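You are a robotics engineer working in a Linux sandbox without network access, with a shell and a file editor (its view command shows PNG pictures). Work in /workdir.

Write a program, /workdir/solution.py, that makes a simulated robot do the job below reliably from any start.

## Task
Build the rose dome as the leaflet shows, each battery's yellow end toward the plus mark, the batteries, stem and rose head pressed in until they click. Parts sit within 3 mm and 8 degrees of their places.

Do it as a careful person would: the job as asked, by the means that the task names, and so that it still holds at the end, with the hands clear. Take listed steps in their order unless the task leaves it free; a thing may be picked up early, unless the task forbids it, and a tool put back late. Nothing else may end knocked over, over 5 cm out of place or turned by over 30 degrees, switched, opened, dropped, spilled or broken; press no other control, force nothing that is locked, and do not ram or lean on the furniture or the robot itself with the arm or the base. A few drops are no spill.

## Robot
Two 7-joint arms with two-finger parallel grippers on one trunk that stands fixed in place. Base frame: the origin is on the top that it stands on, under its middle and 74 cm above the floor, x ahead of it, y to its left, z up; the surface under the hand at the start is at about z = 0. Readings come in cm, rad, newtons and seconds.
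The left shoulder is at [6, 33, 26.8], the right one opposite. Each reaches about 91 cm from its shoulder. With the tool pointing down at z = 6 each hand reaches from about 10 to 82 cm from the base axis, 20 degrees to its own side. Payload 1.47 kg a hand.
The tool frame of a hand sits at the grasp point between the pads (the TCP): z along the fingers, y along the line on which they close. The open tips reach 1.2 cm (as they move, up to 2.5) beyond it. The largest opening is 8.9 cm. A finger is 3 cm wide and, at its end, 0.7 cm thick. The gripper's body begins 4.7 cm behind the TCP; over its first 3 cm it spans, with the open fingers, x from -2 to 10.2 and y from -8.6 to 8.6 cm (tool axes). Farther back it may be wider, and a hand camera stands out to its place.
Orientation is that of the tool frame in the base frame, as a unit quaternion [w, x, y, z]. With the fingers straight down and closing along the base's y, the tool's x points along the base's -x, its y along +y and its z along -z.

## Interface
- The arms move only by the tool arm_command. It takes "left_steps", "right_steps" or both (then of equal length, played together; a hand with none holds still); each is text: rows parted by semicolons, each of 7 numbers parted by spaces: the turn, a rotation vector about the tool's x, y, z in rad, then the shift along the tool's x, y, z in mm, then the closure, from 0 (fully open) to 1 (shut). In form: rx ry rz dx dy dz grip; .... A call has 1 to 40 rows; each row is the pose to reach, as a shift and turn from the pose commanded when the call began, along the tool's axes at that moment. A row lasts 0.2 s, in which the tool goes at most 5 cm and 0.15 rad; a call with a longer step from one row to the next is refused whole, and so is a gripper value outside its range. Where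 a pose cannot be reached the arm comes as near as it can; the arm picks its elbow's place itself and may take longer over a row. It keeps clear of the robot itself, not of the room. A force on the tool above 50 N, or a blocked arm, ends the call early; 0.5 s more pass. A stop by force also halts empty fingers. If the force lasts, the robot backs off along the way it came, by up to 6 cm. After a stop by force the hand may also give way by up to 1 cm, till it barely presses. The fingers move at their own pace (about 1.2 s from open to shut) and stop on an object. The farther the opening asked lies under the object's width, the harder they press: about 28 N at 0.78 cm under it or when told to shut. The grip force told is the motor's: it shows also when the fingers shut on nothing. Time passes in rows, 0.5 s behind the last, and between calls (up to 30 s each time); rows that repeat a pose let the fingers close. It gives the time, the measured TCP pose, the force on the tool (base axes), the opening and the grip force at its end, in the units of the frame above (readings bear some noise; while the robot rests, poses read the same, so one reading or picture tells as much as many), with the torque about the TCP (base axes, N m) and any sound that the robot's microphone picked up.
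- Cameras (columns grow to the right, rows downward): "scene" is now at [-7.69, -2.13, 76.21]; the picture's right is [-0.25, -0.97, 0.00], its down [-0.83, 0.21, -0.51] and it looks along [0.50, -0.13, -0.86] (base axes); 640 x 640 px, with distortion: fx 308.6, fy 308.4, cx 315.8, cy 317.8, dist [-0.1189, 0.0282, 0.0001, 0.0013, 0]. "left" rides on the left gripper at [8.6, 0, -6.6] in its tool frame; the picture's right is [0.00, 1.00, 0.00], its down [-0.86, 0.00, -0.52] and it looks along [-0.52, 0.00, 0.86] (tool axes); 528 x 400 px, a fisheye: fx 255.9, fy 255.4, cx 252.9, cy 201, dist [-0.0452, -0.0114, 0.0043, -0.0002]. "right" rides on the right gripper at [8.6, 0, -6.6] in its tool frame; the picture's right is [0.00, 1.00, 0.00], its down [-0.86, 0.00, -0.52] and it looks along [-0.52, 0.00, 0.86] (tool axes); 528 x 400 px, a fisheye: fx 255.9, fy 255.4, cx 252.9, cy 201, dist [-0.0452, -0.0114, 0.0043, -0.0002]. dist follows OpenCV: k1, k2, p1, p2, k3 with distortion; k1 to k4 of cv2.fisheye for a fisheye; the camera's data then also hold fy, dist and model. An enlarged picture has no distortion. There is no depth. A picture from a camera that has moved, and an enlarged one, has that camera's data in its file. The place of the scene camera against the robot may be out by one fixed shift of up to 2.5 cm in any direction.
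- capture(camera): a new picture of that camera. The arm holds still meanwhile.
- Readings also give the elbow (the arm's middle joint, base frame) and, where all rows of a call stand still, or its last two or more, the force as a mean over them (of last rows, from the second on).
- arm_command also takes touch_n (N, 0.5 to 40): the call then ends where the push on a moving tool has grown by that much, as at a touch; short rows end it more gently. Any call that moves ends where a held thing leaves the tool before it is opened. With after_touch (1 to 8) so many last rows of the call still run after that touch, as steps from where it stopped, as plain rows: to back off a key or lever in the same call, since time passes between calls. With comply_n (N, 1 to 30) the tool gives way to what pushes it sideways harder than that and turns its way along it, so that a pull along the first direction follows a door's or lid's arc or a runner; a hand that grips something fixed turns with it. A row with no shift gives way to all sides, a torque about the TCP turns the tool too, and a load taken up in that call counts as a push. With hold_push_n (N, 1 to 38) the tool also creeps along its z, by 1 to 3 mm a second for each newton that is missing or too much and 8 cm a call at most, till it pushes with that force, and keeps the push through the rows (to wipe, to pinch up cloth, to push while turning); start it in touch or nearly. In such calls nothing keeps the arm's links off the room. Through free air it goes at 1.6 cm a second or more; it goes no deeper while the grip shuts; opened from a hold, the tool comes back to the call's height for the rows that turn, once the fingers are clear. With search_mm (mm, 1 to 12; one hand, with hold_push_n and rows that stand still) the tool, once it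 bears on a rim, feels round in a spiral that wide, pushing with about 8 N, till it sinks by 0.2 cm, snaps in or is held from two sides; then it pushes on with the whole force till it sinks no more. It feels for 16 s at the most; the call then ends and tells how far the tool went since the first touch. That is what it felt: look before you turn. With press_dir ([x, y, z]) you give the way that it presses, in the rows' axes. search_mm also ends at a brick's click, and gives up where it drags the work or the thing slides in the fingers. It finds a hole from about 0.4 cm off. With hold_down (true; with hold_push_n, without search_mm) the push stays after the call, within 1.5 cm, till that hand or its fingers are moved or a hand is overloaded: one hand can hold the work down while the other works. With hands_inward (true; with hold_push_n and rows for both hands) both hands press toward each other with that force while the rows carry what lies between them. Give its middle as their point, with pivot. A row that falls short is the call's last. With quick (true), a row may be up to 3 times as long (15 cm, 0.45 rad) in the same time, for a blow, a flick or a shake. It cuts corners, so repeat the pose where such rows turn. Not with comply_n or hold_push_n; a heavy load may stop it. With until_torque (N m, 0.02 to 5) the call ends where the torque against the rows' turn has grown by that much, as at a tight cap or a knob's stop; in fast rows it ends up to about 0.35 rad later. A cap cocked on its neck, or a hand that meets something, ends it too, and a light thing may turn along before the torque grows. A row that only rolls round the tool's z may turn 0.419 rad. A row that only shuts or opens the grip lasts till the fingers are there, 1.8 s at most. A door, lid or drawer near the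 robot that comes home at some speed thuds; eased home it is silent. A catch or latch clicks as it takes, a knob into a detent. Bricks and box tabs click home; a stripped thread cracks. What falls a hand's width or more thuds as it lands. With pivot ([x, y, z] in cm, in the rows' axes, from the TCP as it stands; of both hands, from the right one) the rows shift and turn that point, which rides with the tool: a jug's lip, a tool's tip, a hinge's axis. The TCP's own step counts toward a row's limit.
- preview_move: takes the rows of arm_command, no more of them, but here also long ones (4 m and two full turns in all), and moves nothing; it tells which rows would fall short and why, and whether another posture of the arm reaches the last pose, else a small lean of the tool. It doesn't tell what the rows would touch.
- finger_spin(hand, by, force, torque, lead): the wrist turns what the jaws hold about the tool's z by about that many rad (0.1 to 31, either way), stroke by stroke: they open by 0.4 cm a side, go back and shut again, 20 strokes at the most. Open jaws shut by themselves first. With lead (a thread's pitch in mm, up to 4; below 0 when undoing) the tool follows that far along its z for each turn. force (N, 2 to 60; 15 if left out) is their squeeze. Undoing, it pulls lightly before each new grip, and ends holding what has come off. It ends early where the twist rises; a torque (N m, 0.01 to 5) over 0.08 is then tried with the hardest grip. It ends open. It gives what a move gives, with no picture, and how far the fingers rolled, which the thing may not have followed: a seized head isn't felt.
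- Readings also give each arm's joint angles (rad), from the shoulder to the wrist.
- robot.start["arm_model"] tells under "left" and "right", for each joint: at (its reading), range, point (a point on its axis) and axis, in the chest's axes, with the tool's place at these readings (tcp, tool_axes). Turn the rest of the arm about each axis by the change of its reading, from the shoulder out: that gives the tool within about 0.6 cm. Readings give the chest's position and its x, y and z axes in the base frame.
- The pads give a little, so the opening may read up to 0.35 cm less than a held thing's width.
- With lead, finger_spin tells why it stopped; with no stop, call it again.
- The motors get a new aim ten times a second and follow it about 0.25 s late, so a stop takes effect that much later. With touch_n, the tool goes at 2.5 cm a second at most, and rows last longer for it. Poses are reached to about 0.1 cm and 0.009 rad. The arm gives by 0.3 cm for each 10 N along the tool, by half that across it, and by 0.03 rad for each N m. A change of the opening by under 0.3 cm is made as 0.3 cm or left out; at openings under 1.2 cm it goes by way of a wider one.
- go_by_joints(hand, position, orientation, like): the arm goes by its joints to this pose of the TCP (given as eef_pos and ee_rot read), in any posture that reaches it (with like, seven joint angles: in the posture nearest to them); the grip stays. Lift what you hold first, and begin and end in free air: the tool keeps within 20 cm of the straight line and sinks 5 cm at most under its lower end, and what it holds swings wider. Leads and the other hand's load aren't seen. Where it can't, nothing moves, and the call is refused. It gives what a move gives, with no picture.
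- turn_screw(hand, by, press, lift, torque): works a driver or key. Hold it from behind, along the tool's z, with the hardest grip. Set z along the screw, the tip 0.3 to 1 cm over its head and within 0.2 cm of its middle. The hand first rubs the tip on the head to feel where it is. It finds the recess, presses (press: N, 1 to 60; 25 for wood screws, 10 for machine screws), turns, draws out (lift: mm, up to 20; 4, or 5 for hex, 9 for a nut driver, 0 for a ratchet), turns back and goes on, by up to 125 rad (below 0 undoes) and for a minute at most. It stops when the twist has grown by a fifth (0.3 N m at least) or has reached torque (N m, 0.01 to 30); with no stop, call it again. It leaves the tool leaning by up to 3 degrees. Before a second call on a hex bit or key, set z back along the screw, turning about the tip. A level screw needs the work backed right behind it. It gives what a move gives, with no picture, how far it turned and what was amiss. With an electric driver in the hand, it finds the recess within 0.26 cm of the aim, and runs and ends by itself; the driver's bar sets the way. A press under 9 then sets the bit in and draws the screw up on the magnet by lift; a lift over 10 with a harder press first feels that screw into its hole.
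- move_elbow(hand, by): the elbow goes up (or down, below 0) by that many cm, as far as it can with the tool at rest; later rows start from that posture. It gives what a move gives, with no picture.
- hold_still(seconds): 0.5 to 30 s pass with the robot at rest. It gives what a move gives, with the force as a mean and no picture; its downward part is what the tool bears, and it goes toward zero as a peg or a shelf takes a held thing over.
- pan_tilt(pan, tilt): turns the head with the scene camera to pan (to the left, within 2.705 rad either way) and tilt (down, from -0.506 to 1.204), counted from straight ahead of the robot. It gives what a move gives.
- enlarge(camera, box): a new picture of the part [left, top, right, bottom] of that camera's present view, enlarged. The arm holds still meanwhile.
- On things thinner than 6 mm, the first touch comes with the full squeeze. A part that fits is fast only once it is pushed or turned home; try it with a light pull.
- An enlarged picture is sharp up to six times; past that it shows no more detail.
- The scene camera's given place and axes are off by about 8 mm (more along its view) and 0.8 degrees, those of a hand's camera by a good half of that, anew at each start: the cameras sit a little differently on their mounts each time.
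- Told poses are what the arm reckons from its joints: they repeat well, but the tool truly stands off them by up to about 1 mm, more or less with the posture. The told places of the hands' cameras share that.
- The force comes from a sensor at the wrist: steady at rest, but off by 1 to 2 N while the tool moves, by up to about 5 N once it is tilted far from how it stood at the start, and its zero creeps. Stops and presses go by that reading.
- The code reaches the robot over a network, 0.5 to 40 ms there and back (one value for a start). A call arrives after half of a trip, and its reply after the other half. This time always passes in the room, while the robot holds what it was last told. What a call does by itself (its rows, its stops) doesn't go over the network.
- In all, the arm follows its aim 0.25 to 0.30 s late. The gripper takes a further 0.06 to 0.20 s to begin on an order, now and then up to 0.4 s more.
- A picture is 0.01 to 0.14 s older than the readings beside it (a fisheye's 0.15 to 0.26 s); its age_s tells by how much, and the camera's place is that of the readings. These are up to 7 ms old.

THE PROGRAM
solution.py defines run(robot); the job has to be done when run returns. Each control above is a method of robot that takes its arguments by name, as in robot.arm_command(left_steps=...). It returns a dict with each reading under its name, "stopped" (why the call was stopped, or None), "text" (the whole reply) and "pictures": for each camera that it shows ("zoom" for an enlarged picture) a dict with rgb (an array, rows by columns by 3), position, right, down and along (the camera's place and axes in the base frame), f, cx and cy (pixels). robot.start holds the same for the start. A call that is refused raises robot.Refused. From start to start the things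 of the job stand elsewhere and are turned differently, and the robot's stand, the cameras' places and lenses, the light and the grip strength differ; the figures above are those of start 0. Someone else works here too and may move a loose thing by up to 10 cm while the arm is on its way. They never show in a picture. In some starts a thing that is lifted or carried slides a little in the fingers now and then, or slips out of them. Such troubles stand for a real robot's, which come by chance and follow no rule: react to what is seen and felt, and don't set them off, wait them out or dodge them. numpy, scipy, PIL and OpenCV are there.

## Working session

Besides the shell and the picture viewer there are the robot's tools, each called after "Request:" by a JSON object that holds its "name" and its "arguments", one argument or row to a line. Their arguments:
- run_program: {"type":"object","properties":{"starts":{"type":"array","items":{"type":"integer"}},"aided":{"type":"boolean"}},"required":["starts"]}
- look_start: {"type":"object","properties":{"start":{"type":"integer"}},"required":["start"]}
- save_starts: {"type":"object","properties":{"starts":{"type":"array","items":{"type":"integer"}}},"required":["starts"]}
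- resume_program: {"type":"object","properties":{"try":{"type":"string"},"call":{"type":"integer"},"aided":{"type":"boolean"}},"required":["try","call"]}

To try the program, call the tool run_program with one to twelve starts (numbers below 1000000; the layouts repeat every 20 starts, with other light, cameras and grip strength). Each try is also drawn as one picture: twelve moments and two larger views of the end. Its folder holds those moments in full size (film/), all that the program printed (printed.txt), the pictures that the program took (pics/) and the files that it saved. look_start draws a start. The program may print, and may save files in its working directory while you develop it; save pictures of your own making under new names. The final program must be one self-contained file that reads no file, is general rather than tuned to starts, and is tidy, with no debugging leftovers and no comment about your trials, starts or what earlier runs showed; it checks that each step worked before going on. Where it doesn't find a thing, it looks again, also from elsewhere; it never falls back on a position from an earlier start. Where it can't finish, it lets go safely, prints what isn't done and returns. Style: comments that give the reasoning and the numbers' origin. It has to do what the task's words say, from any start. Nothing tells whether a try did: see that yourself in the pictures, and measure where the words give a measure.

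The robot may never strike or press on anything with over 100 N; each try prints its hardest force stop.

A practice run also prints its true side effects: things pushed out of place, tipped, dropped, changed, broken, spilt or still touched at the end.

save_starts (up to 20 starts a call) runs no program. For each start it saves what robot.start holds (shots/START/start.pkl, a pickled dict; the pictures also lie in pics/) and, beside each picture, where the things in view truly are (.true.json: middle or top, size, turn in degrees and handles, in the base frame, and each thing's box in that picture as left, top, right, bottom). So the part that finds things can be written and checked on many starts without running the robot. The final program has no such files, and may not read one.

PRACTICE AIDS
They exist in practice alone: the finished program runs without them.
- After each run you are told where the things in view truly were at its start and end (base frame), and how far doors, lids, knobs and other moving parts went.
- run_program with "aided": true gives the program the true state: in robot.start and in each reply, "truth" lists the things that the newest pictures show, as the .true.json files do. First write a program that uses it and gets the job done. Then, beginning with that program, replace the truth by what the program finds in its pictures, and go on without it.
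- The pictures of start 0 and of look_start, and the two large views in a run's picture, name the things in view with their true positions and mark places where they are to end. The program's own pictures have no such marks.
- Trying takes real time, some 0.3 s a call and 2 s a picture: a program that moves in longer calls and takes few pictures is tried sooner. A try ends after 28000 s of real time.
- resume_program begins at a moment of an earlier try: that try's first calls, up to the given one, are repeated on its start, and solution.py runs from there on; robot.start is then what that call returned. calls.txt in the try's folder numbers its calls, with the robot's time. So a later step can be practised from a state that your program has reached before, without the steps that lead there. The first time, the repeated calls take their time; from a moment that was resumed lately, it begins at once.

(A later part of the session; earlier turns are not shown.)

```bash
cd /workdir && cat dev/h_job.py
```

```text
# ---------------------------------------------------------------- the job

SEEN = 0.3      # the share of an outline that has to be found for a thing to count as there
ATTEMPTS = 5


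def approach(tool):
    """The way to a grip: from where the fingers clear the part, along them, then straight down."""
    return [tool.shifted(2 * UP - 5.2 * tool.axis), tool.shifted(2 * UP), tool]


class Job(Cell):
    """Builds the dome, part by part: take it, line it up, lower it, press it, look at it."""

    def build(self):
        self.survey()
        for part in self.parts:
            for _ in range(ATTEMPTS):
                try:
                    log("=====", part.name, self.last["clock"])   #D
                    self.build_in(part)
                    break
                except Trouble as trouble:
                    print(f"{part.name}: {trouble}")
                    log("TROUBLE", part.name, trouble)   #D
                    self.let_go()
                    if isinstance(trouble, Lost):
                        self.find(trouble.thing, trouble.near)
            else:
                raise Trouble(f"the {part.name} would not go in")

    def build_in(self, part):
        if part.pose is None:
            self.find(part)
        hand = self.take(part, self.ways_in)
        if hand is None:
            self.make_way(part)
            hand = self.take(part, self.ways_in)
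        if hand is None:
            raise Trouble("no hand has room to take it and build it in")
        seat = self.put_in(hand, part)
        self.inspect(hand, part, seat)
        self.overhead(hand, self.base.place)

    def make_way(self, part):
        """Set a neighbour aside that is in the way, or else the part itself, for a better grip."""
        loose = sorted((other for other in self.parts if other.pose and not other.seat and other is not self.stem),
                       key=lambda other: length(other.place - part.place))
        in_the_way = [other for other in loose[:4] if other is not part and self.plan(part, self.ways_in(part), [other])]
        for other in in_the_way + [part] * (part in loose):
            log("MAKE WAY", other.name)   #D
            hand = self.take(other, self.ways_aside)
            if hand:
                self.gauge_held(hand)
                return self.set_down(hand, self.ways_aside(other))

    # ---- choosing

    def free_seats(self, part):
        taken = [other.seat.p for other in self.built()[1:] if other.name == part.name]
        return [seat for seat in part.seats() if all(length(seat.p - p) > 1 for p in taken)]

    def rise(self, part):
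        """How far over its seat the part is 2 cm clear of all that is built so far."""
        return max(thing.top + (thing.seat.p[2] if thing.seat else 0) for thing in self.built()) + 2 - part.height

    def ways_in(self, part):
        """The part's last stretch to each of its seats."""
        seats = [self.base.pose * seat for seat in self.free_seats(part)]
        return [[seat.shifted(self.rise(part) * UP), seat] for seat in seats]

    def ways_aside(self, part):
        """Its last stretch to a bare patch of the table, near by and in easy reach, in eight turns."""
        pose = part.pose or self.origin
        place = pose(part.middle)
        spots = np.mgrid[20:51:2.5, -50:51:2.5, 1:2].reshape(3, -1).T
        # Tall things need a wider berth than flat ones: the gripper's body is 8 cm wider than the fingers.
        room = np.min([np.minimum(distance(spots), distance(spots + 9 * UP) - 8 * (distance(spots + 9 * UP) < 14))
                       for distance in self.obstacles([part])[1:]], 0)
        room = np.minimum(room, length(spots[:, None, :2] - FEET).min(1) - 15)
        spot = spots[(np.minimum(room, part.core + 8) - 0.05 * length(spots - place)).argmax()]
        turned_round = [upright(at_height(spot, -self.floor(place)), turn) * Pose(-at_height(place, 0)) * pose
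                        for turn in ROUND[::2]]
        return [[end.shifted(6 * UP), end] for end in turned_round]

    def reach(self, hand, ways, gap, touched):
        """What each of the tool's ways costs this hand, with the other one parked."""
        keys = np.round([[*way[-1].p, *way[-1].R.ravel()] for way in ways], 2) + 0.0
        _, first, back = np.unique(keys, axis=0, return_index=True, return_inverse=True)
        return hand.postures([ways[i] for i in first], gap, touched, other=False)[0][back.ravel()]

    def touched(self, part):
        """What the hand comes near on purpose when it takes the part."""
        return [part] + self.built() * bool(length((part.place - self.base.place)[:2]) < 4)

    def finger_room(self, part, ignore=()):
        """For each grip, the room round the fingers while they close."""
        fingers = np.vstack([finger_spheres(gap) for gap in np.linspace(np.mean(part.widths), part.wide, 3)])
        takes = [part.pose * grip for grip, _ in part.grips]
        # Raised by 0.45 cm, so that what the part stands on does not count as being in the way.
        spheres = placed(np.array([take.p + 0.45 * UP for take in takes]), np.array([take.R for take in takes]), fingers)
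        return room_left(spheres, self.obstacles(self.touched(part) + list(ignore)))

    def plan(self, part, ends, ignore=()):
        """The hands and grips (by number) that can take the part and bring it down one of the ways ends, the best first."""
        takes = [approach(part.pose * grip)[::2] for grip, _ in part.grips]
        puts = [[pose * grip for pose in way] for grip, _ in part.grips for way in ends]
        room = self.finger_room(part, ignore)
        own = np.array([cost for _, cost in part.grips]) + 12 * np.maximum(0, 0.55 - room) + 2.5 * part.tries
        own[room < -0.15] = np.inf
        options = []
        for hand in self.hands:
            costs = own + self.reach(hand, takes, part.wide, self.touched(part) + list(ignore))
            if np.isfinite(costs).any():
                costs += self.reach(hand, puts, np.mean(part.widths), self.built()).reshape(len(takes), -1).min(1)
                options += [(cost, hand, k) for k, cost in enumerate(costs) if np.isfinite(cost)]
        options.sort(key=lambda option: option[0])
        log("plan", part.name, len(options), [(round(c, 1), h.name[0], round(float(np.arcsin(-part.grips[k][0].R[2, 0])), 2), room[k].round(2)) for c, h, k in options[:3]])   #D
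        return [option[1:] for option in options]

    # ---- taking

    def take(self, part, ends):
        """Look at the part, grip it and lift it; gives the hand, or None if there is no room for that.

        ends(part) gives the ways down which the part is to go afterwards.
        """
        options = self.plan(part, ends(part))
        self.glance(options[0][0] if options else self.hands[int(part.place[1] < 0)], part)
        for _ in range(3):
            before, room = part.pose, self.finger_room(part)
            for hand, k in self.plan(part, ends(part))[:6]:
                hand.set_gap(part.wide)
                grip = part.grips[k][0]
                way = approach(before * grip)[::2]
                views = self.sight(hand, way[0], part.extent(before), way, self.touched(part))
                if views:
                    break
            else:
                return None
            pose, score = part.gauge(views, before)
            show(f"take_{part.name}", views, [(pose, part.outline)])   #D
            log("gauge", pose.p, "moved", pose.p - before.p, "yaw %.1f tilt %.1f score %.2f" % (np.degrees(pose.yaw), np.degrees(pose.tilt), score))   #D
            if score < SEEN:
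                part.tries[k] += 1
                raise Trouble("from close by it is not where it was seen")
            self.record(part, pose)
            # The grip was chosen for the rough pose; it holds good if the exact one is much the same.
            if (length(pose(grip.p) - before(grip.p)) < 1.2 and length(rotvec(pose.R @ before.R.T)) < 0.4
                    and self.finger_room(part)[k] > min(0.3, room[k] - 0.1)):
                break
        part.tries[k] += 1
        hover, over, tool = approach(part.pose * grip)
        hand.glide(hover)
        if hand.follow([over, tool], step=0.5, touch_n=5) and hand.pose.p[2] - tool.p[2] > 0.25:
            raise Trouble("the fingers met something on their way down")
        hand.set_gap(part.squeeze)
        log("closed", hand.gap, hand.reading("finger_force"), "off", hand.pose.p - tool.p, "F", hand.force)   #D
        if not part.widths[0] < hand.gap < part.widths[1]:
            raise Trouble(f"the fingers closed to {hand.gap:.1f} cm, which is not its width")
        hand.part, hand.held, self.origin = part, hand.pose.inverse() * part.pose, part.pose
        self.record(part, None)
        hand.glide(over, hover, step=1.2)
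        self.feel(hand)
        if not part.heavy:
            self.overhead(hand, self.origin.p)
        return hand

    def feel(self, hand):
        """Make sure that the fingers still hold the part."""
        if hand.part and hand.gap < hand.part.widths[0]:
            part, hand.part = hand.part, None
            raise Lost(part, hand.pose.p)

    def gauge_held(self, hand):
        """See how the part sits in the fingers now."""
        self.feel(hand)
        part = hand.part
        guess = hand.pose * hand.held
        points = guess(part.held_outline(hand.held.inverse()(hand.camera.p))[:, :3])
        view = hand.shot(points.mean(0), length(points - points.mean(0)).max() + 1.5)
        view.load = ()
        pose, score = part.gauge_held(view, guess)
        show(f"held_{part.name}", view, [(pose, part.held_outline)])   #D
        log("held", (pose.p - guess.p) @ view.tool.R, np.degrees(rotvec(pose.R @ guess.R.T) @ view.tool.R), "score %.2f" % score, "gap", hand.gap)   #D
        if score >= SEEN:
            hand.held = view.tool.inverse() * pose

    # ---- building in

    def landmarks(self):
        """Outlines in the base's frame: one by which the build is found, and that of its free top."""
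        if not self.cover.seat:
            return base_outline, base_outline
        if self.dome.seat:
            return moved(self.dome.seat, dome_outline), moved(self.dome.seat, knob_outline)
        mound = moved(self.cover.seat, cover_outline)
        if not self.stem.seat:
            return mound, post_outline
        bare = self.built()[-1]
        if bare is self.stem or bare.height + bare.top < 11:
            low = POST_TOP + 0.6 if bare is self.stem else bare.height + 1.9
            return mound, lambda eye: shaft_outline(low, self.stem.height + STEM_LENGTH, eye)
        return mound, mound

    def gauge_base(self, views):
        whole, top = self.landmarks()
        turn = 0.05 if whole is base_outline else FIXED
        pose, score = locate(views, whole, [self.base.pose], 1.6, [0.3, 0.3, 0.5, FIXED, FIXED, turn])
        if score < SEEN:
            show("lost_base", views, [(pose, whole)])   #D
            raise Lost(self.base)
        exact, share = fit(views, top, pose, [0.08, 0.08, 0.03, FIXED, FIXED, FIXED], 0.15)
        show("base", views, [(pose, whole), (exact, top)])   #D
        log("base", pose.p, "moved", pose.p - self.base.pose.p, "yaw %.1f score %.2f" % (np.degrees(pose.yaw), score), "top", exact.p - pose.p, "%.2f" % share)   #D
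        self.record(self.base, exact if share > 0.5 else pose)

    def line_up(self, hand, part):
        """Bring the part over the best of its seats and measure both; gives that seat."""
        seats = self.free_seats(part)
        ways = [[pose * hand.held.inverse() for pose in way] for way in self.ways_in(part)]
        costs = self.reach(hand, ways, hand.gap, self.built())
        points = self.base.pose(np.vstack([outline(ABOVE + X)[:, :3] for outline in self.landmarks()]))
        for i in np.argsort(costs)[:4]:
            views = np.isfinite(costs[i]) and self.sight(hand, ways[i][0], points, ways[i], self.built())
            if views:
                self.gauge_base(views)
                self.gauge_held(hand)
                return seats[i]
        raise Trouble("there is no room to bring it over the base")

    def lower(self, hand, pose):
        """Lower the part to pose, feeling for the way in where it lands on a rim. True when it is down."""
        part = hand.part
        goal = pose * hand.held.inverse()
        clicks, before = self.clicks, np.inf
        hand.glide(Pose(at_height(goal.p, hand.aim.p[2]), goal.R))
        self.unloaded = hand.force
        for _ in range(6):
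            hand.follow([Pose(at_height(hand.aim.p, goal.p[2] - 0.5), goal.R)], step=0.4, touch_n=3)
            self.feel(hand)
            over = hand.pose.p[2] - goal.p[2]
            felt = hand.force - self.unloaded
            log("lowered", hand.pose.p - goal.p, "F", felt, "M", hand.reading("moment"), hand.gap)   #D
            if over < part.slack or self.clicks > clicks:
                return True
            if over > part.lead + 0.6 and over > before - 0.1:
                return False   # something is in the way above its guide
            if part.lead - 0.4 < over < part.lead + 0.6 and not (part.squeeze or part.heavy):
                hand.send([hand.aim] * 3, hold_push_n=6, search_mm=4,
                          press_dir=[round(float(v), 3) for v in -hand.aim.R[2]])
                log("SEARCH", hand.pose.p - goal.p, self.last["text"][:0], self.last["stopped"])   #D
                if self.clicks > clicks:
                    return True
                if hand.pose.p[2] - goal.p[2] > over - 0.15:
                    return False
            else:
                # It rubs on its guide: give way to the side by what the arm yields, 0.015 cm a newton.
                hand.send([hand.aim.shifted(0.02 * felt * [1, 1, 0])])
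            before = over
        return False

    def press(self, hand, clicks):
        """Push down in steps of 6 N till the part clicks; 42 N is more than any of them needs."""
        # A push from a bent arm also pushes toward its shoulder; the aim is moved against that.
        out = hand.aim.p - hand.chain.shoulder
        sway = out * [1, 1, 0] * out[2] / (out[:2] @ out[:2])
        for _ in range(14):
            felt = hand.force - self.unloaded
            if self.clicks > clicks or felt[2] > 40:
                break
            sink = 0.03 * min(6, 42 - felt[2])
            stopped = hand.send([hand.aim.shifted(sink * (sway - UP) + 0.01 * felt * [1, 1, 0])])
            log("  press", hand.pose.p, hand.force - self.unloaded, hand.gap)   #D
            if stopped:
                break
        hand.send([Pose(hand.pose.p, hand.aim.R)])
        return self.clicks > clicks

    def withdraw(self, hand, by):
        """Go up, in the plane of the pads."""
        across = hand.aim.R[:, 1]
        hand.glide(hand.aim.shifted(by * unit(UP - across * across[2])), step=1.5)

    def put_in(self, hand, part):
        """Carry the part to the base, set it in its place and let go; gives its seat."""
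        self.gauge_held(hand)
        self.glance(hand, self.base)
        for _ in range(3):
            self.feel(hand)
            seat, clicks = self.line_up(hand, part), self.clicks
            above = hand.aim
            if self.lower(hand, self.base.pose * seat) and (not part.click or self.press(hand, clicks)):
                hand.set_gap(part.loose)
                hand.part = None
                self.record(part, self.base.pose * seat)
                self.withdraw(hand, self.rise(part))
                return seat
            hand.glide(Pose(at_height(hand.aim.p, above.p[2]), hand.aim.R), step=1.0)
        raise Trouble("it does not go home")

    def inspect(self, hand, part, seat):
        """See that the part stays in its place with the hand clear of it."""
        due = self.base.pose * seat
        left = Pose(-due.p) * hand.aim
        sights = (self.sight(hand, upright(due.p, turn) * left, part.extent(due)) for turn in (0, 0.8, -0.8, 1.6, -1.6, np.pi))
        views = next(filter(None, sights), None)
        if not views:
            raise Trouble("there is no room to look at it in its place")
        if part.heavy:
            self.gauge_base(views)
            due = self.base.pose * seat
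        pose, score = part.gauge(views, due)
        off, turn = pose.p - due.p, length(rotvec(pose.R @ due.R.T))
        show(f"inspect_{part.name}", views, [(pose, part.outline)])   #D
        log("inspect", off, "turn %.1f score %.2f" % (np.degrees(turn), score))   #D
        if score < SEEN:
            raise Lost(part)
        self.record(part, pose)
        if length(off[:2]) > part.play or abs(off[2]) > 0.45 or turn > np.radians(6.5):
            raise Trouble(f"it sits {length(off):.1f} cm and {np.degrees(turn):.0f} degrees off its place")
        part.seat = seat

    # ---- putting aside

    def set_down(self, hand, ends):
        """Put what the hand holds down at the end of one of these ways of the part, and go up."""
        part = hand.part
        chosen = hand.go([[pose * hand.held.inverse() for pose in way] for way in ends], touched=self.boards)
        if chosen is None:
            raise Trouble(f"there is no room to put the {part.name} down")
        self.lower(hand, ends[chosen][-1])
        self.record(part, hand.pose * hand.held)
        hand.set_gap(part.wide)
        hand.part = None
        hand.glide(*approach(hand.aim)[1::-1], step=1.5)
        self.overhead(hand, part.place)

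    def let_go(self):
        """After trouble: put back what a hand holds, open the fingers and go up."""
        for hand in self.hands:
            if hand.part and hand.gap < hand.part.widths[0]:
                hand.part = None
            if hand.part:
                hand.follow([hand.aim.shifted(UP)])
                self.set_down(hand, [[self.origin.shifted(6 * UP), self.origin]])
            elif hand.pose.p[2] < 28:
                hand.set_gap(min(hand.gap + 1.2, FULL_GAP))
                hand.follow(approach(hand.aim)[1::-1], step=1.5)
                self.overhead(hand, hand.pose.p)


def run(robot):
    job = Job(robot)
    try:
        job.build()
        print("The rose dome is built.")
    except Trouble as trouble:
        undone = [part.name for part in job.parts if part.seat is None]
        print(f"Stopped: {trouble}. Not built in: {', '.join(undone)}.")
        log("GAVE UP", trouble)   #D
    log("END", job.last["clock"])   #D
```

```bash
cd /workdir && cat dev/a_geom.py dev/b_arm.py
```

```text
from copy import copy
from functools import cached_property

import cv2
import numpy as np
from scipy import ndimage
from scipy.optimize import least_squares
from scipy.sparse.csgraph import dijkstra
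from scipy.spatial.transform import Rotation

# ---------------------------------------------------------------- geometry

X, Y, UP = np.eye(3)
TURN = 2 * np.pi


class Trouble(Exception):
    """A step did not work out; the text says what was seen or felt."""


class Lost(Trouble):
    """A thing is not where it should be, and has to be looked for."""

    def __init__(self, thing, near=None):
        super().__init__(f"the {thing.name} is gone from where it was")
        self.thing, self.near = thing, thing.place if near is None else near


def unit(v):
    v = np.asarray(v, float)
    return v / (np.linalg.norm(v, axis=-1, keepdims=True) + 1e-12)


def length(v):
    return np.linalg.norm(v, axis=-1)


def rot(vector):
    return Rotation.from_rotvec(vector).as_matrix()


def rotvec(matrix):
    return Rotation.from_matrix(matrix).as_rotvec()


def heading(angle):
    return np.stack([np.cos(angle), np.sin(angle), np.zeros_like(angle)], -1)


def bearing(v):
    return float(np.arctan2(v[1], v[0]))


def wrap(angle, period=TURN):
    return (angle + period / 2) % period - period / 2


def at_height(p, z):
    return np.array([p[0], p[1], z], float)


def between(a, b):
    """The shortest rotation that takes direction a to direction b."""
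    a, b = unit(a), unit(b)
    axis = np.cross(a, b)
    if length(axis) < 1e-9:
        axis = np.cross(a, X if abs(a[0]) < 0.9 else Y) * 1e-9
    return rot(unit(axis * 1e6) * np.arctan2(length(axis), a @ b))


def axes_from(z, y):
    """Right-handed axes with the given z, and y as near the given y as can be."""
    z = unit(z)
    y = unit(y - z * (z @ y))
    return np.column_stack([np.cross(y, z), y, z])


def pointing_down(camera_side, lean=0.0):
    """Tool axes: fingers down, the camera on the side with this bearing.

    With lean > 0 the hand leans toward the camera, which then looks more level.
    """
    return axes_from(-UP, np.cross(-UP, heading(camera_side))) @ rot(-lean * Y)


class Pose:
    """A place (cm) and axes (columns); a * b chains them, a(points) maps points."""

    def __init__(self, p=(0, 0, 0), R=np.eye(3)):
        self.p, self.R = np.array(p, float), np.array(R, float)

    def __mul__(self, other):
        return Pose(self(other.p), self.R @ other.R)

    def __call__(self, points):
        return np.asarray(points, float) @ self.R.T + self.p

    def inverse(self):
        return Pose(-self.R.T @ self.p, self.R.T)

    def shifted(self, by):
        return Pose(self.p + by, self.R)

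    def toward(self, other, share):
        return Pose(self.p + share * (other.p - self.p),
                    self.R @ rot(share * rotvec(self.R.T @ other.R)))

    @property
    def axis(self):
        return self.R[:, 2]

    @property
    def yaw(self):
        return bearing((between(self.axis, UP) @ self.R)[:, 0])

    @property
    def tilt(self):
        return float(np.arccos(np.clip(self.R[2, 2], -1, 1)))


def upright(p, yaw=0.0):
    return Pose(p, rot(yaw * UP))


# ---------------------------------------------------------------- the room

def cylinder(middle, radius, top, foot=-5.0):
    """Distance from points to an upright cylinder."""
    def distance(points):
        out = np.hypot(points[..., 0] - middle[0], points[..., 1] - middle[1]) - radius
        over = np.maximum(points[..., 2] - top, foot - points[..., 2])
        return np.where((out > 0) & (over > 0), np.hypot(out, over), np.maximum(out, over))
    return distance


def block(pose, half):
    """Distance from points to a box with these half sizes about pose."""
    back = pose.inverse()

    def distance(points):
        out = np.abs(back(points)) - half
        return length(np.maximum(out, 0)) + np.minimum(out.max(-1), 0)
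    return distance


def balls(spheres):
    """Distance from points to a set of spheres (rows of x, y, z, radius)."""
    low, high = (spheres[:, :3] - spheres[:, 3:]).min(0), (spheres[:, :3] + spheres[:, 3:]).max(0)

    def distance(points):
        far = np.maximum(low - points, points - high).max(-1)   # enough for points well away
        near = points[far < 12]
        square = (near ** 2).sum(1)[:, None] + (spheres[:, :3] ** 2).sum(1) - 2 * near @ spheres[:, :3].T
        far[far < 12] = (np.sqrt(np.maximum(square, 0)) - spheres[:, 3]).min(1)
        return far
    return distance


# ---------------------------------------------------------------- the arms

FULL_GAP = 8.88      # opening at closure 0; it falls linearly to 0 at closure 1
FINGER_HALF = 1.55   # half a finger's width


def tip_reach(gap):
    """How far the tips stand beyond the TCP: they swing on 5.5 cm links, 1.2 open, 2.5 at most."""
    return np.sqrt(5.5 ** 2 - (gap / 2 - 0.9) ** 2) - 3.0


def finger_spheres(gap):
    """Spheres (tool frame) that fill both fingers: 0.7 cm thick at the end, 1.3 cm higher up."""
    tip = tip_reach(gap)
    one = [(x, gap / 2 + 0.35, tip - 0.35, 0.35) for x in (-1.2, -0.4, 0.4, 1.2)]
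    one += [(x, gap / 2 + 0.65, tip - back, 0.7) for x in (-0.9, 0.9) for back in (1.6, 2.6, 3.6)]
    one = np.array(one)
    return np.vstack([one, one * [1, -1, 1, 1]])


def body_spheres(gap):
    """Spheres (tool frame) round the knuckles, the gripper's body and the camera on its strut."""
    tip = tip_reach(gap)
    side = np.array([(0, gap / 2 + 1.6, tip - 5.0, 1.7), (0, 0.33 * gap + 4.5, tip - 7.7, 1.7),
                     (0, 3.0, -7.0, 2.8), (0, 2.0, -11.5, 3.9)])
    middle = [(0, 0, -7.0, 2.8), (0, 0, -16.5, 5.0), (9.3, 0, -7.7, 2.5), (6.0, 0, -10.5, 1.5),
              (-4.3, 0, -10.2, 2.8)]
    return np.vstack([side, side * [1, -1, 1, 1], middle])


class Chain:
    """One arm's kinematics, for many postures at once, from the robot's own arm model."""

    def __init__(self, model, chest):
        self.at = np.array(model["at"])
        self.low, self.high = np.array(model["range"]).T
        self.points = chest(model["point"])
        self.axes = unit(np.array(model["axis"]) @ chest.R.T)
        self.tool = chest * Pose(model["tcp"], Rotation.from_matrix(
            np.array(model["tool_axes"]).T).as_matrix())
        self.cross = np.array([np.cross(np.eye(3), a) for a in self.axes])
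        self.shoulder = self.points[0]

    def forward(self, q):
        """TCP places, tool axes, and each joint's point and axis, for postures q (n, 7)."""
        n = len(q)
        R, t = np.tile(np.eye(3), (n, 1, 1)), np.zeros((n, 3))
        points, axes = np.empty((n, 7, 3)), np.empty((n, 7, 3))
        sin, cos = np.sin(q - self.at), np.cos(q - self.at)
        for j, K in enumerate(self.cross):
            points[:, j], axes[:, j] = R @ self.points[j] + t, R @ self.axes[j]
            R = R @ (np.eye(3) + sin[:, j, None, None] * K + (1 - cos[:, j, None, None]) * (K @ K))
            t = points[:, j] - R @ self.points[j]
        return R @ self.tool.p + t, R @ self.tool.R, points, axes

    def pose(self, q):
        p, R = self.forward(q[None])[:2]
        return Pose(p[0], R[0])

    def solve(self, p, R, q, rounds=25):
        """Damped least squares from postures q to poses (p, R); gives postures and which arrived."""
        q = q.copy()
        for i in range(rounds + 1):
            tcp, tool, points, axes = self.forward(q)
            # 20 cm per rad weighs turns like shifts at about a hand's length.
            error = np.hstack([(p - tcp) / 20, rotvec(R @ tool.transpose(0, 2, 1))])
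            if i == rounds:
                return q, length(error) < 0.01
            J = np.concatenate([np.cross(axes, tcp[:, None] - points) / 20, axes], 2)
            gain = np.linalg.solve(J.transpose(0, 2, 1) @ J + 0.003 * np.eye(6), error[..., None])
            step = (J @ gain)[..., 0]
            step *= np.minimum(1, 0.5 / (np.abs(step).max(1, keepdims=True) + 1e-9))
            q = np.clip(q + step, self.low + 0.12, self.high - 0.12)

    def seeds(self, p):
        """Elbow-up postures that face p, with a spread of elbow swings and wrist turns."""
        face = np.sign(self.axes[0, 2]) * bearing(p - self.shoulder)
        return np.array([[face - 0.6 * swing, 0.0, swing, 1.3, wrist, 1.2, roll]
                         for swing, wrist in ((0, 0), (0.9, 0), (-0.9, 0), (0, 1.5), (0, -1.5))
                         for roll in (-1.6, 1.6)])

    def link_spheres(self, points, axes):
        """Spheres (n, k, 4) round the upper arm (the first four), the forearm and the wrist."""
        shoulder, bend, elbow, wrist, flange = (points[:, j] for j in (1, 2, 3, 4, 6))
        along = axes[:, 4] * np.sign(((wrist - elbow) * axes[:, 4]).sum(1, keepdims=True))
        rows = [(shoulder + (bend - shoulder) * s, 7.0) for s in (0.25, 0.5, 0.75)] + [(elbow, 8.0)]
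        rows += [(wrist - along * back, 6.0) for back in (30, 22, 15, 8, 0)]
        rows += [((wrist + flange) / 2, 6.0), (flange, 4.5)]
        return np.stack([np.column_stack([c, np.full(len(c), r)]) for c, r in rows], 1)


def placed(p, R, spheres):
    """Spheres given in a frame, for n poses (p, R) of that frame: (n, k, 4)."""
    centres = spheres[:, :3] @ R.transpose(0, 2, 1) + p[:, None]
    return np.concatenate([centres, np.broadcast_to(spheres[:, 3:], (*centres.shape[:2], 1))], 2)


def room_left(spheres, obstacles):
    """The least free room (n,) between each set of spheres (n, k, 4) and the obstacles."""
    least = np.full(len(spheres), 50.0)
    for distance in obstacles:
        least = np.minimum(least, (distance(spheres[..., :3]) - spheres[..., 3]).min(1))
    return least


class Hand:
    """One arm with its gripper and camera: plans moves clear of the room and carries them out."""

    def __init__(self, cell, name):
        self.cell, self.robot, self.name = cell, cell.robot, name
        start = cell.robot.start
        chest = Pose(start["chest position"], np.array(start["chest axes"]).T)
        self.chain = Chain(start["arm_model"][name], chest)
        self.aim = self.pose          # the commanded pose, from which rows count
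        self.closure = 0.0
        self.part = None              # what it holds,
        self.held = None              # and that part's pose in the tool frame
        self.mount = Pose()           # the camera's true pose in its told frame
        self.lens = View(start["pictures"][name])
        self.camera = self.pose.inverse() * self.lens.told   # as told, in the tool frame

    def reading(self, what):
        return self.cell.last[f"{self.name}_{what}"]

    @property
    def pose(self):
        w, x, y, z = self.reading("ee_rot")
        return Pose(self.reading("eef_pos"), Rotation.from_quat([x, y, z, w]).as_matrix())

    @property
    def q(self):
        return np.array(self.reading("joint angles"))

    @property
    def gap(self):
        return self.reading("finger_gap")

    @property
    def force(self):
        return np.array(self.reading("wrist_force"))

    @property
    def other(self):
        return next(hand for hand in self.cell.hands if hand is not self)

    @property
    def load(self):
        """Spheres round what is held, in the tool frame."""
        return self.part.spheres(self.held) if self.part else np.zeros((0, 4))

    # ---- planning

    def spheres(self):
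        """Spheres round the arm from the shoulder out, with the margin that the robot keeps between arms."""
        p, R, points, axes = self.chain.forward(self.q[None])
        tool = np.vstack([body_spheres(self.gap), finger_spheres(self.gap)[::3], self.load])
        arm = np.vstack([[*self.chain.shoulder, 7.5], self.chain.link_spheres(points, axes)[0]])
        return np.vstack([arm + [0, 0, 0, 2.5], placed(p, R, tool)[0] + [0, 0, 0, 1.0]])

    def room(self, q, gap, ignore=(), other=True, fingers=True):
        """Free room in cm round the arm, and what it holds, in each of the postures q."""
        p, R, points, axes = self.chain.forward(q)
        links = self.chain.link_spheres(points, axes)
        tool = placed(p, R, np.vstack([body_spheres(gap)] + [finger_spheres(gap), self.load] * fingers))
        around = self.cell.obstacles(ignore) + [self.other.column(), balls(self.other.spheres()[:None if other else 1])]
        far = np.concatenate([links[:, 5:], tool], 1)
        to_upper_arm = length(far[:, 2:, None, :3] - links[:, None, :3, :3]) - far[:, 2:, None, 3] - 6.5
        return np.minimum.reduce([room_left(links[:, :5], around), to_upper_arm.min((1, 2)),
                                  room_left(far, around + [self.column()])])

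    def column(self):
        """The arm's own foot and shoulder: 6.5 cm in radius, 7 cm higher than the joint."""
        return cylinder(self.chain.shoulder, 6.5, self.chain.shoulder[2] + 7)

    def postures(self, ways, gap, touched=None, other=True, need=0.8):
        """For each way (a list of poses gone through in straight lines): cost and first posture.

        The cost is infinite where no posture follows the way with the needed room to spare.
        It prefers room, joints far from their ends, a plain elbow and a short trip.
        touched: the way ends with the fingers at these things, which then don't count.
        """
        chain = self.chain
        seeds = [np.vstack([chain.seeds(way[0].p), self.q]) for way in ways]
        q, owner = np.vstack(seeds), np.repeat(np.arange(len(ways)), len(seeds[0]))
        room, edge, first = np.full(len(q), 50.0), np.full(len(q), 9.0), q
        for k in range(len(ways[0])):
            p, R = np.array([way[k].p for way in ways]), np.array([way[k].R for way in ways])
            before = q
            q, ok = chain.solve(p[owner], R[owner], q, 10 if k else 25)
            if k:
                ok &= np.abs(q - before).max(1) < 1.0
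            else:
                first = q
            q, first, owner, room, edge = q[ok], first[ok], owner[ok], room[ok], edge[ok]
            if not len(q):
                break
            at_work = touched is not None and k == len(ways[0]) - 1
            room = np.minimum(room, self.room(q, gap, touched if at_work else (), other, not at_work))
            edge = np.minimum(edge, np.minimum(q - chain.low, chain.high - q).min(1))
        cost = (0.6 * np.maximum(0, 4 - room) + 5 * np.maximum(0, 0.45 - edge)
                + 0.5 * np.abs(first[:, 2]) + 0.3 * np.abs(first[:, 4])
                + 1.5 * np.maximum(0, 0.5 - np.abs(first[:, 5]))
                + 0.15 * length((first - self.q) * [1, 1, 1, 1, 1, 1, 0.6]))
        cost[room < need] = np.inf
        costs, best = np.full(len(ways), np.inf), np.zeros((len(ways), 7))
        for i in np.argsort(-cost):
            costs[owner[i]], best[owner[i]] = cost[i], first[i]
        return costs, best

    def route(self, goal):
        """Postures to pass on the way to the posture goal, joined by straight joint moves."""
        start, chain = self.q, self.chain
        ends = self.room(np.array([start, goal]), self.gap)
        # A heavy part hangs from its knob: tilted, it would turn in the fingers.
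        plumb = self.held.axis if self.part and self.part.heavy else None

        def free(a, b):
            q = np.linspace(a, b, int(np.abs(b - a).max() / 0.04) + 2)
            p, R = chain.forward(q)[:2]
            # 2.5 cm of room on the way; near an end that has less, as much as it has.
            need = np.minimum.reduce([np.full(len(q), 2.5)] + [
                room - 0.3 + 4 * np.abs(q - end).max(1) for room, end in zip(ends, (start, goal))])
            level = plumb is None or (R[:, 2] @ plumb).min() > np.cos(0.2)
            return level and bool((self.room(q, self.gap) >= need).all())

        if free(start, goal):
            return [goal]
        # Stations: each end raised, and postures in between raised and drawn in at random.
        random = np.random.default_rng(0)
        lifts = np.array([6.0, 14.0, 24.0])
        share = np.concatenate([np.zeros(3), np.ones(3), random.uniform(0, 1, 70)])
        q = start + share[:, None] * (goal - start)
        q[6:] += random.normal(0, 0.35, (70, 7)) * [1, 0.3, 0.5, 0.3, 0.3, 0.3, 1]
        p, R = chain.forward(q)[:2]
        p[:, 2] += np.concatenate([lifts, lifts, random.uniform(0, 28, 70)])
        if plumb is not None:
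            R = np.array([between(r @ plumb, UP) @ r for r in R])
        q, ok = chain.solve(p, R, q)
        q = q[ok & (self.room(q, self.gap) > 2.5)]
        nodes = np.vstack([start, goal, q])
        span = length((nodes[:, None] - nodes) * [1.5, 1.5, 1, 1, 0.6, 0.6, 0.4]) + 0.3
        checked = set()
        for _ in range(400):   # shortest path first; an edge is only checked when it is used
            reach, before = dijkstra(span, indices=1, return_predecessors=True)
            if not np.isfinite(reach[0]):
                break
            path = [0]
            while path[-1] != 1:
                path.append(before[path[-1]])
            for a, b in zip(path, path[1:]):
                if (a, b) not in checked and not free(nodes[a], nodes[b]):
                    span[a, b] = span[b, a] = np.inf
                    break
                checked.add((a, b))
            else:
                return list(nodes[path[1:]])
        return None

    # ---- moving

    def travel(self, pose, posture):
        """Go by joints through free air to pose, in this posture. False if no way is found."""
        route = self.route(posture)
        if route is None:
            return False
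        legs = []
        for a, b in zip([self.q] + route, route):
            # Legs that stay near their chord leave the robot no reason to pick its own detour.
            for n in range(1, 9):
                p = self.chain.forward(np.linspace(a, b, 2 * n + 1))[0]
                if (length(p[1::2] - (p[:-1:2] + p[2::2]) / 2).max() < 8
                        and (np.minimum(p[:-1:2, 2], p[2::2, 2]) - p[1::2, 2]).max() < 2.5):
                    break
            legs += list(np.linspace(a, b, n + 1)[1:])
        for q in legs:
            if not self.leg(pose if q is legs[-1] else self.chain.pose(q), q):
                return False
        return True

    def leg(self, pose, posture):
        x, y, z, w = Rotation.from_matrix(pose.R).as_quat()
        try:
            self.cell.note(self.robot.go_by_joints(
                hand=self.name, position=[float(v) for v in pose.p],
                orientation=[float(v) for v in (w, x, y, z)], like=[float(v) for v in posture]))
        except self.robot.Refused:
            log("refused", self.name, self.pose.p, pose.p, self.q, posture)   #D
            # The tool can still be led along the same way in rows, unless the wrist has to flip.
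            if np.abs(posture - self.q)[[2, 4]].max() > 1.5:
                return False
            way = [self.chain.pose(q) for q in np.linspace(self.q, posture, 13)[1:-1]]
            return self.follow(way + [pose], step=4.0) is None
        arrived = not self.cell.last["stopped"] and length(self.pose.p - pose.p) < 0.6
        if not arrived: log("TRAVEL STOPPED", self.name, self.cell.last["stopped"], self.pose.p, pose.p)   #D
        self.aim = pose if arrived else self.pose
        return arrived

    def go(self, ways, extra=0.0, **how):
        """Travel to the start of the best of these ways; gives its number, or None."""
        costs, postures = self.postures(ways, self.gap, **how)
        costs = costs + extra
        for i in np.argsort(costs)[:4]:
            if np.isfinite(costs[i]) and self.travel(ways[i][0], postures[i]):
                return i
        return None

    def send(self, poses, **options):
        """One call with these poses as its rows; gives why it stopped early, or None."""
        steps = [self.aim.inverse() * pose for pose in poses]
        rows = [" ".join(f"{v:.4f}" for v in (*rotvec(s.R), *(10 * s.p), self.closure)) for s in steps]
        self.cell.note(self.robot.arm_command(**{f"{self.name}_steps": ";".join(rows)}, **options))
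        stopped = self.cell.last["stopped"]
        if stopped and "as much as was asked" not in stopped: log("STOP", self.pose.p, poses[-1].p, self.q, self.room(self.q[None], self.gap), stopped)   #D
        # After a stop or a push, the robot counts from where the tool is.
        self.aim = self.pose if stopped or "hold_push_n" in options else poses[-1]
        return stopped

    def follow(self, way, step=2.5, **options):
        """Move through these poses, at most step cm a row; gives why it stopped early, or None."""
        poses = []
        for a, b in zip([self.aim] + way, way):
            turn = length(rotvec(a.R.T @ b.R))
            n = int(np.ceil(max(length(b.p - a.p) / step, turn / 0.12, 1)))
            poses += [a.toward(b, i / n) for i in range(1, n + 1)]
        for i in range(0, len(poses), 40):
            stopped = self.send(poses[i:i + 40], **options)
            if stopped:
                return stopped
            if length(self.pose.p - self.aim.p) > 0.6:
                log("SHORT", self.pose.p, self.aim.p, self.q, self.room(self.q[None], self.gap), self.force, self.cell.last["text"][:300])   #D
                self.aim = self.pose   # the robot has given up the pose that it could not reach
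                return "the pose is out of reach"
        return None

    def glide(self, *way, **options):
        """Move through free air, where nothing should stop the hand."""
        stopped = self.follow(list(way), **options)
        if stopped:
            raise Trouble(f"the {self.name} hand was stopped on its way: {stopped}")

    def set_gap(self, gap):
        self.closure = float(np.clip(1 - gap / FULL_GAP, 0, 1))
        self.send([self.aim])

    # ---- looking

    def screen(self):
        """What hides things from the camera: the fingers at their opening, and the load."""
        return self.gap, np.zeros((0, 4)) if self.part and self.part.clear else self.load

    def shot(self, point, radius):
        """An enlarged picture of what lies within radius cm of point."""
        # A picture is up to 0.26 s older than its readings, so the arm has to have come to rest.
        self.cell.note(self.robot.hold_still(seconds=0.5))
        tool = self.pose
        camera = tool * self.camera * self.mount
        middle = self.lens.pixels(point, camera)
        # Six times is the most that an enlargement gains.
        half = np.clip(self.lens.focal[0] * np.arctan(radius / length(point - camera.p)),
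                       self.lens.size[0] / 12, self.lens.size[1] / 2)
        middle = np.clip(middle, half, self.lens.size - half)
        box = [int(v) for v in (*(middle - half), *(middle + half))]
        picture = self.robot.enlarge(camera=self.name, box=box)["pictures"]["zoom"]
        return View(picture, self.mount, tool, *self.screen())

    def vantage(self, tool, points):
        """The pose tool, moved to or from its camera's side till the most of the points show."""
        view = copy(self.lens)
        view.gap, view.load = self.screen()

        def merit(pose):
            view.tool, view.camera = pose, pose * self.camera
            return view.shows(points).mean() - 0.012 * length(pose.p - tool.p)
        side = heading(bearing(tool.R[:, 0]))
        return max((tool.shifted(by * side) for by in np.arange(-12, 12.1, 2)), key=merit)
```

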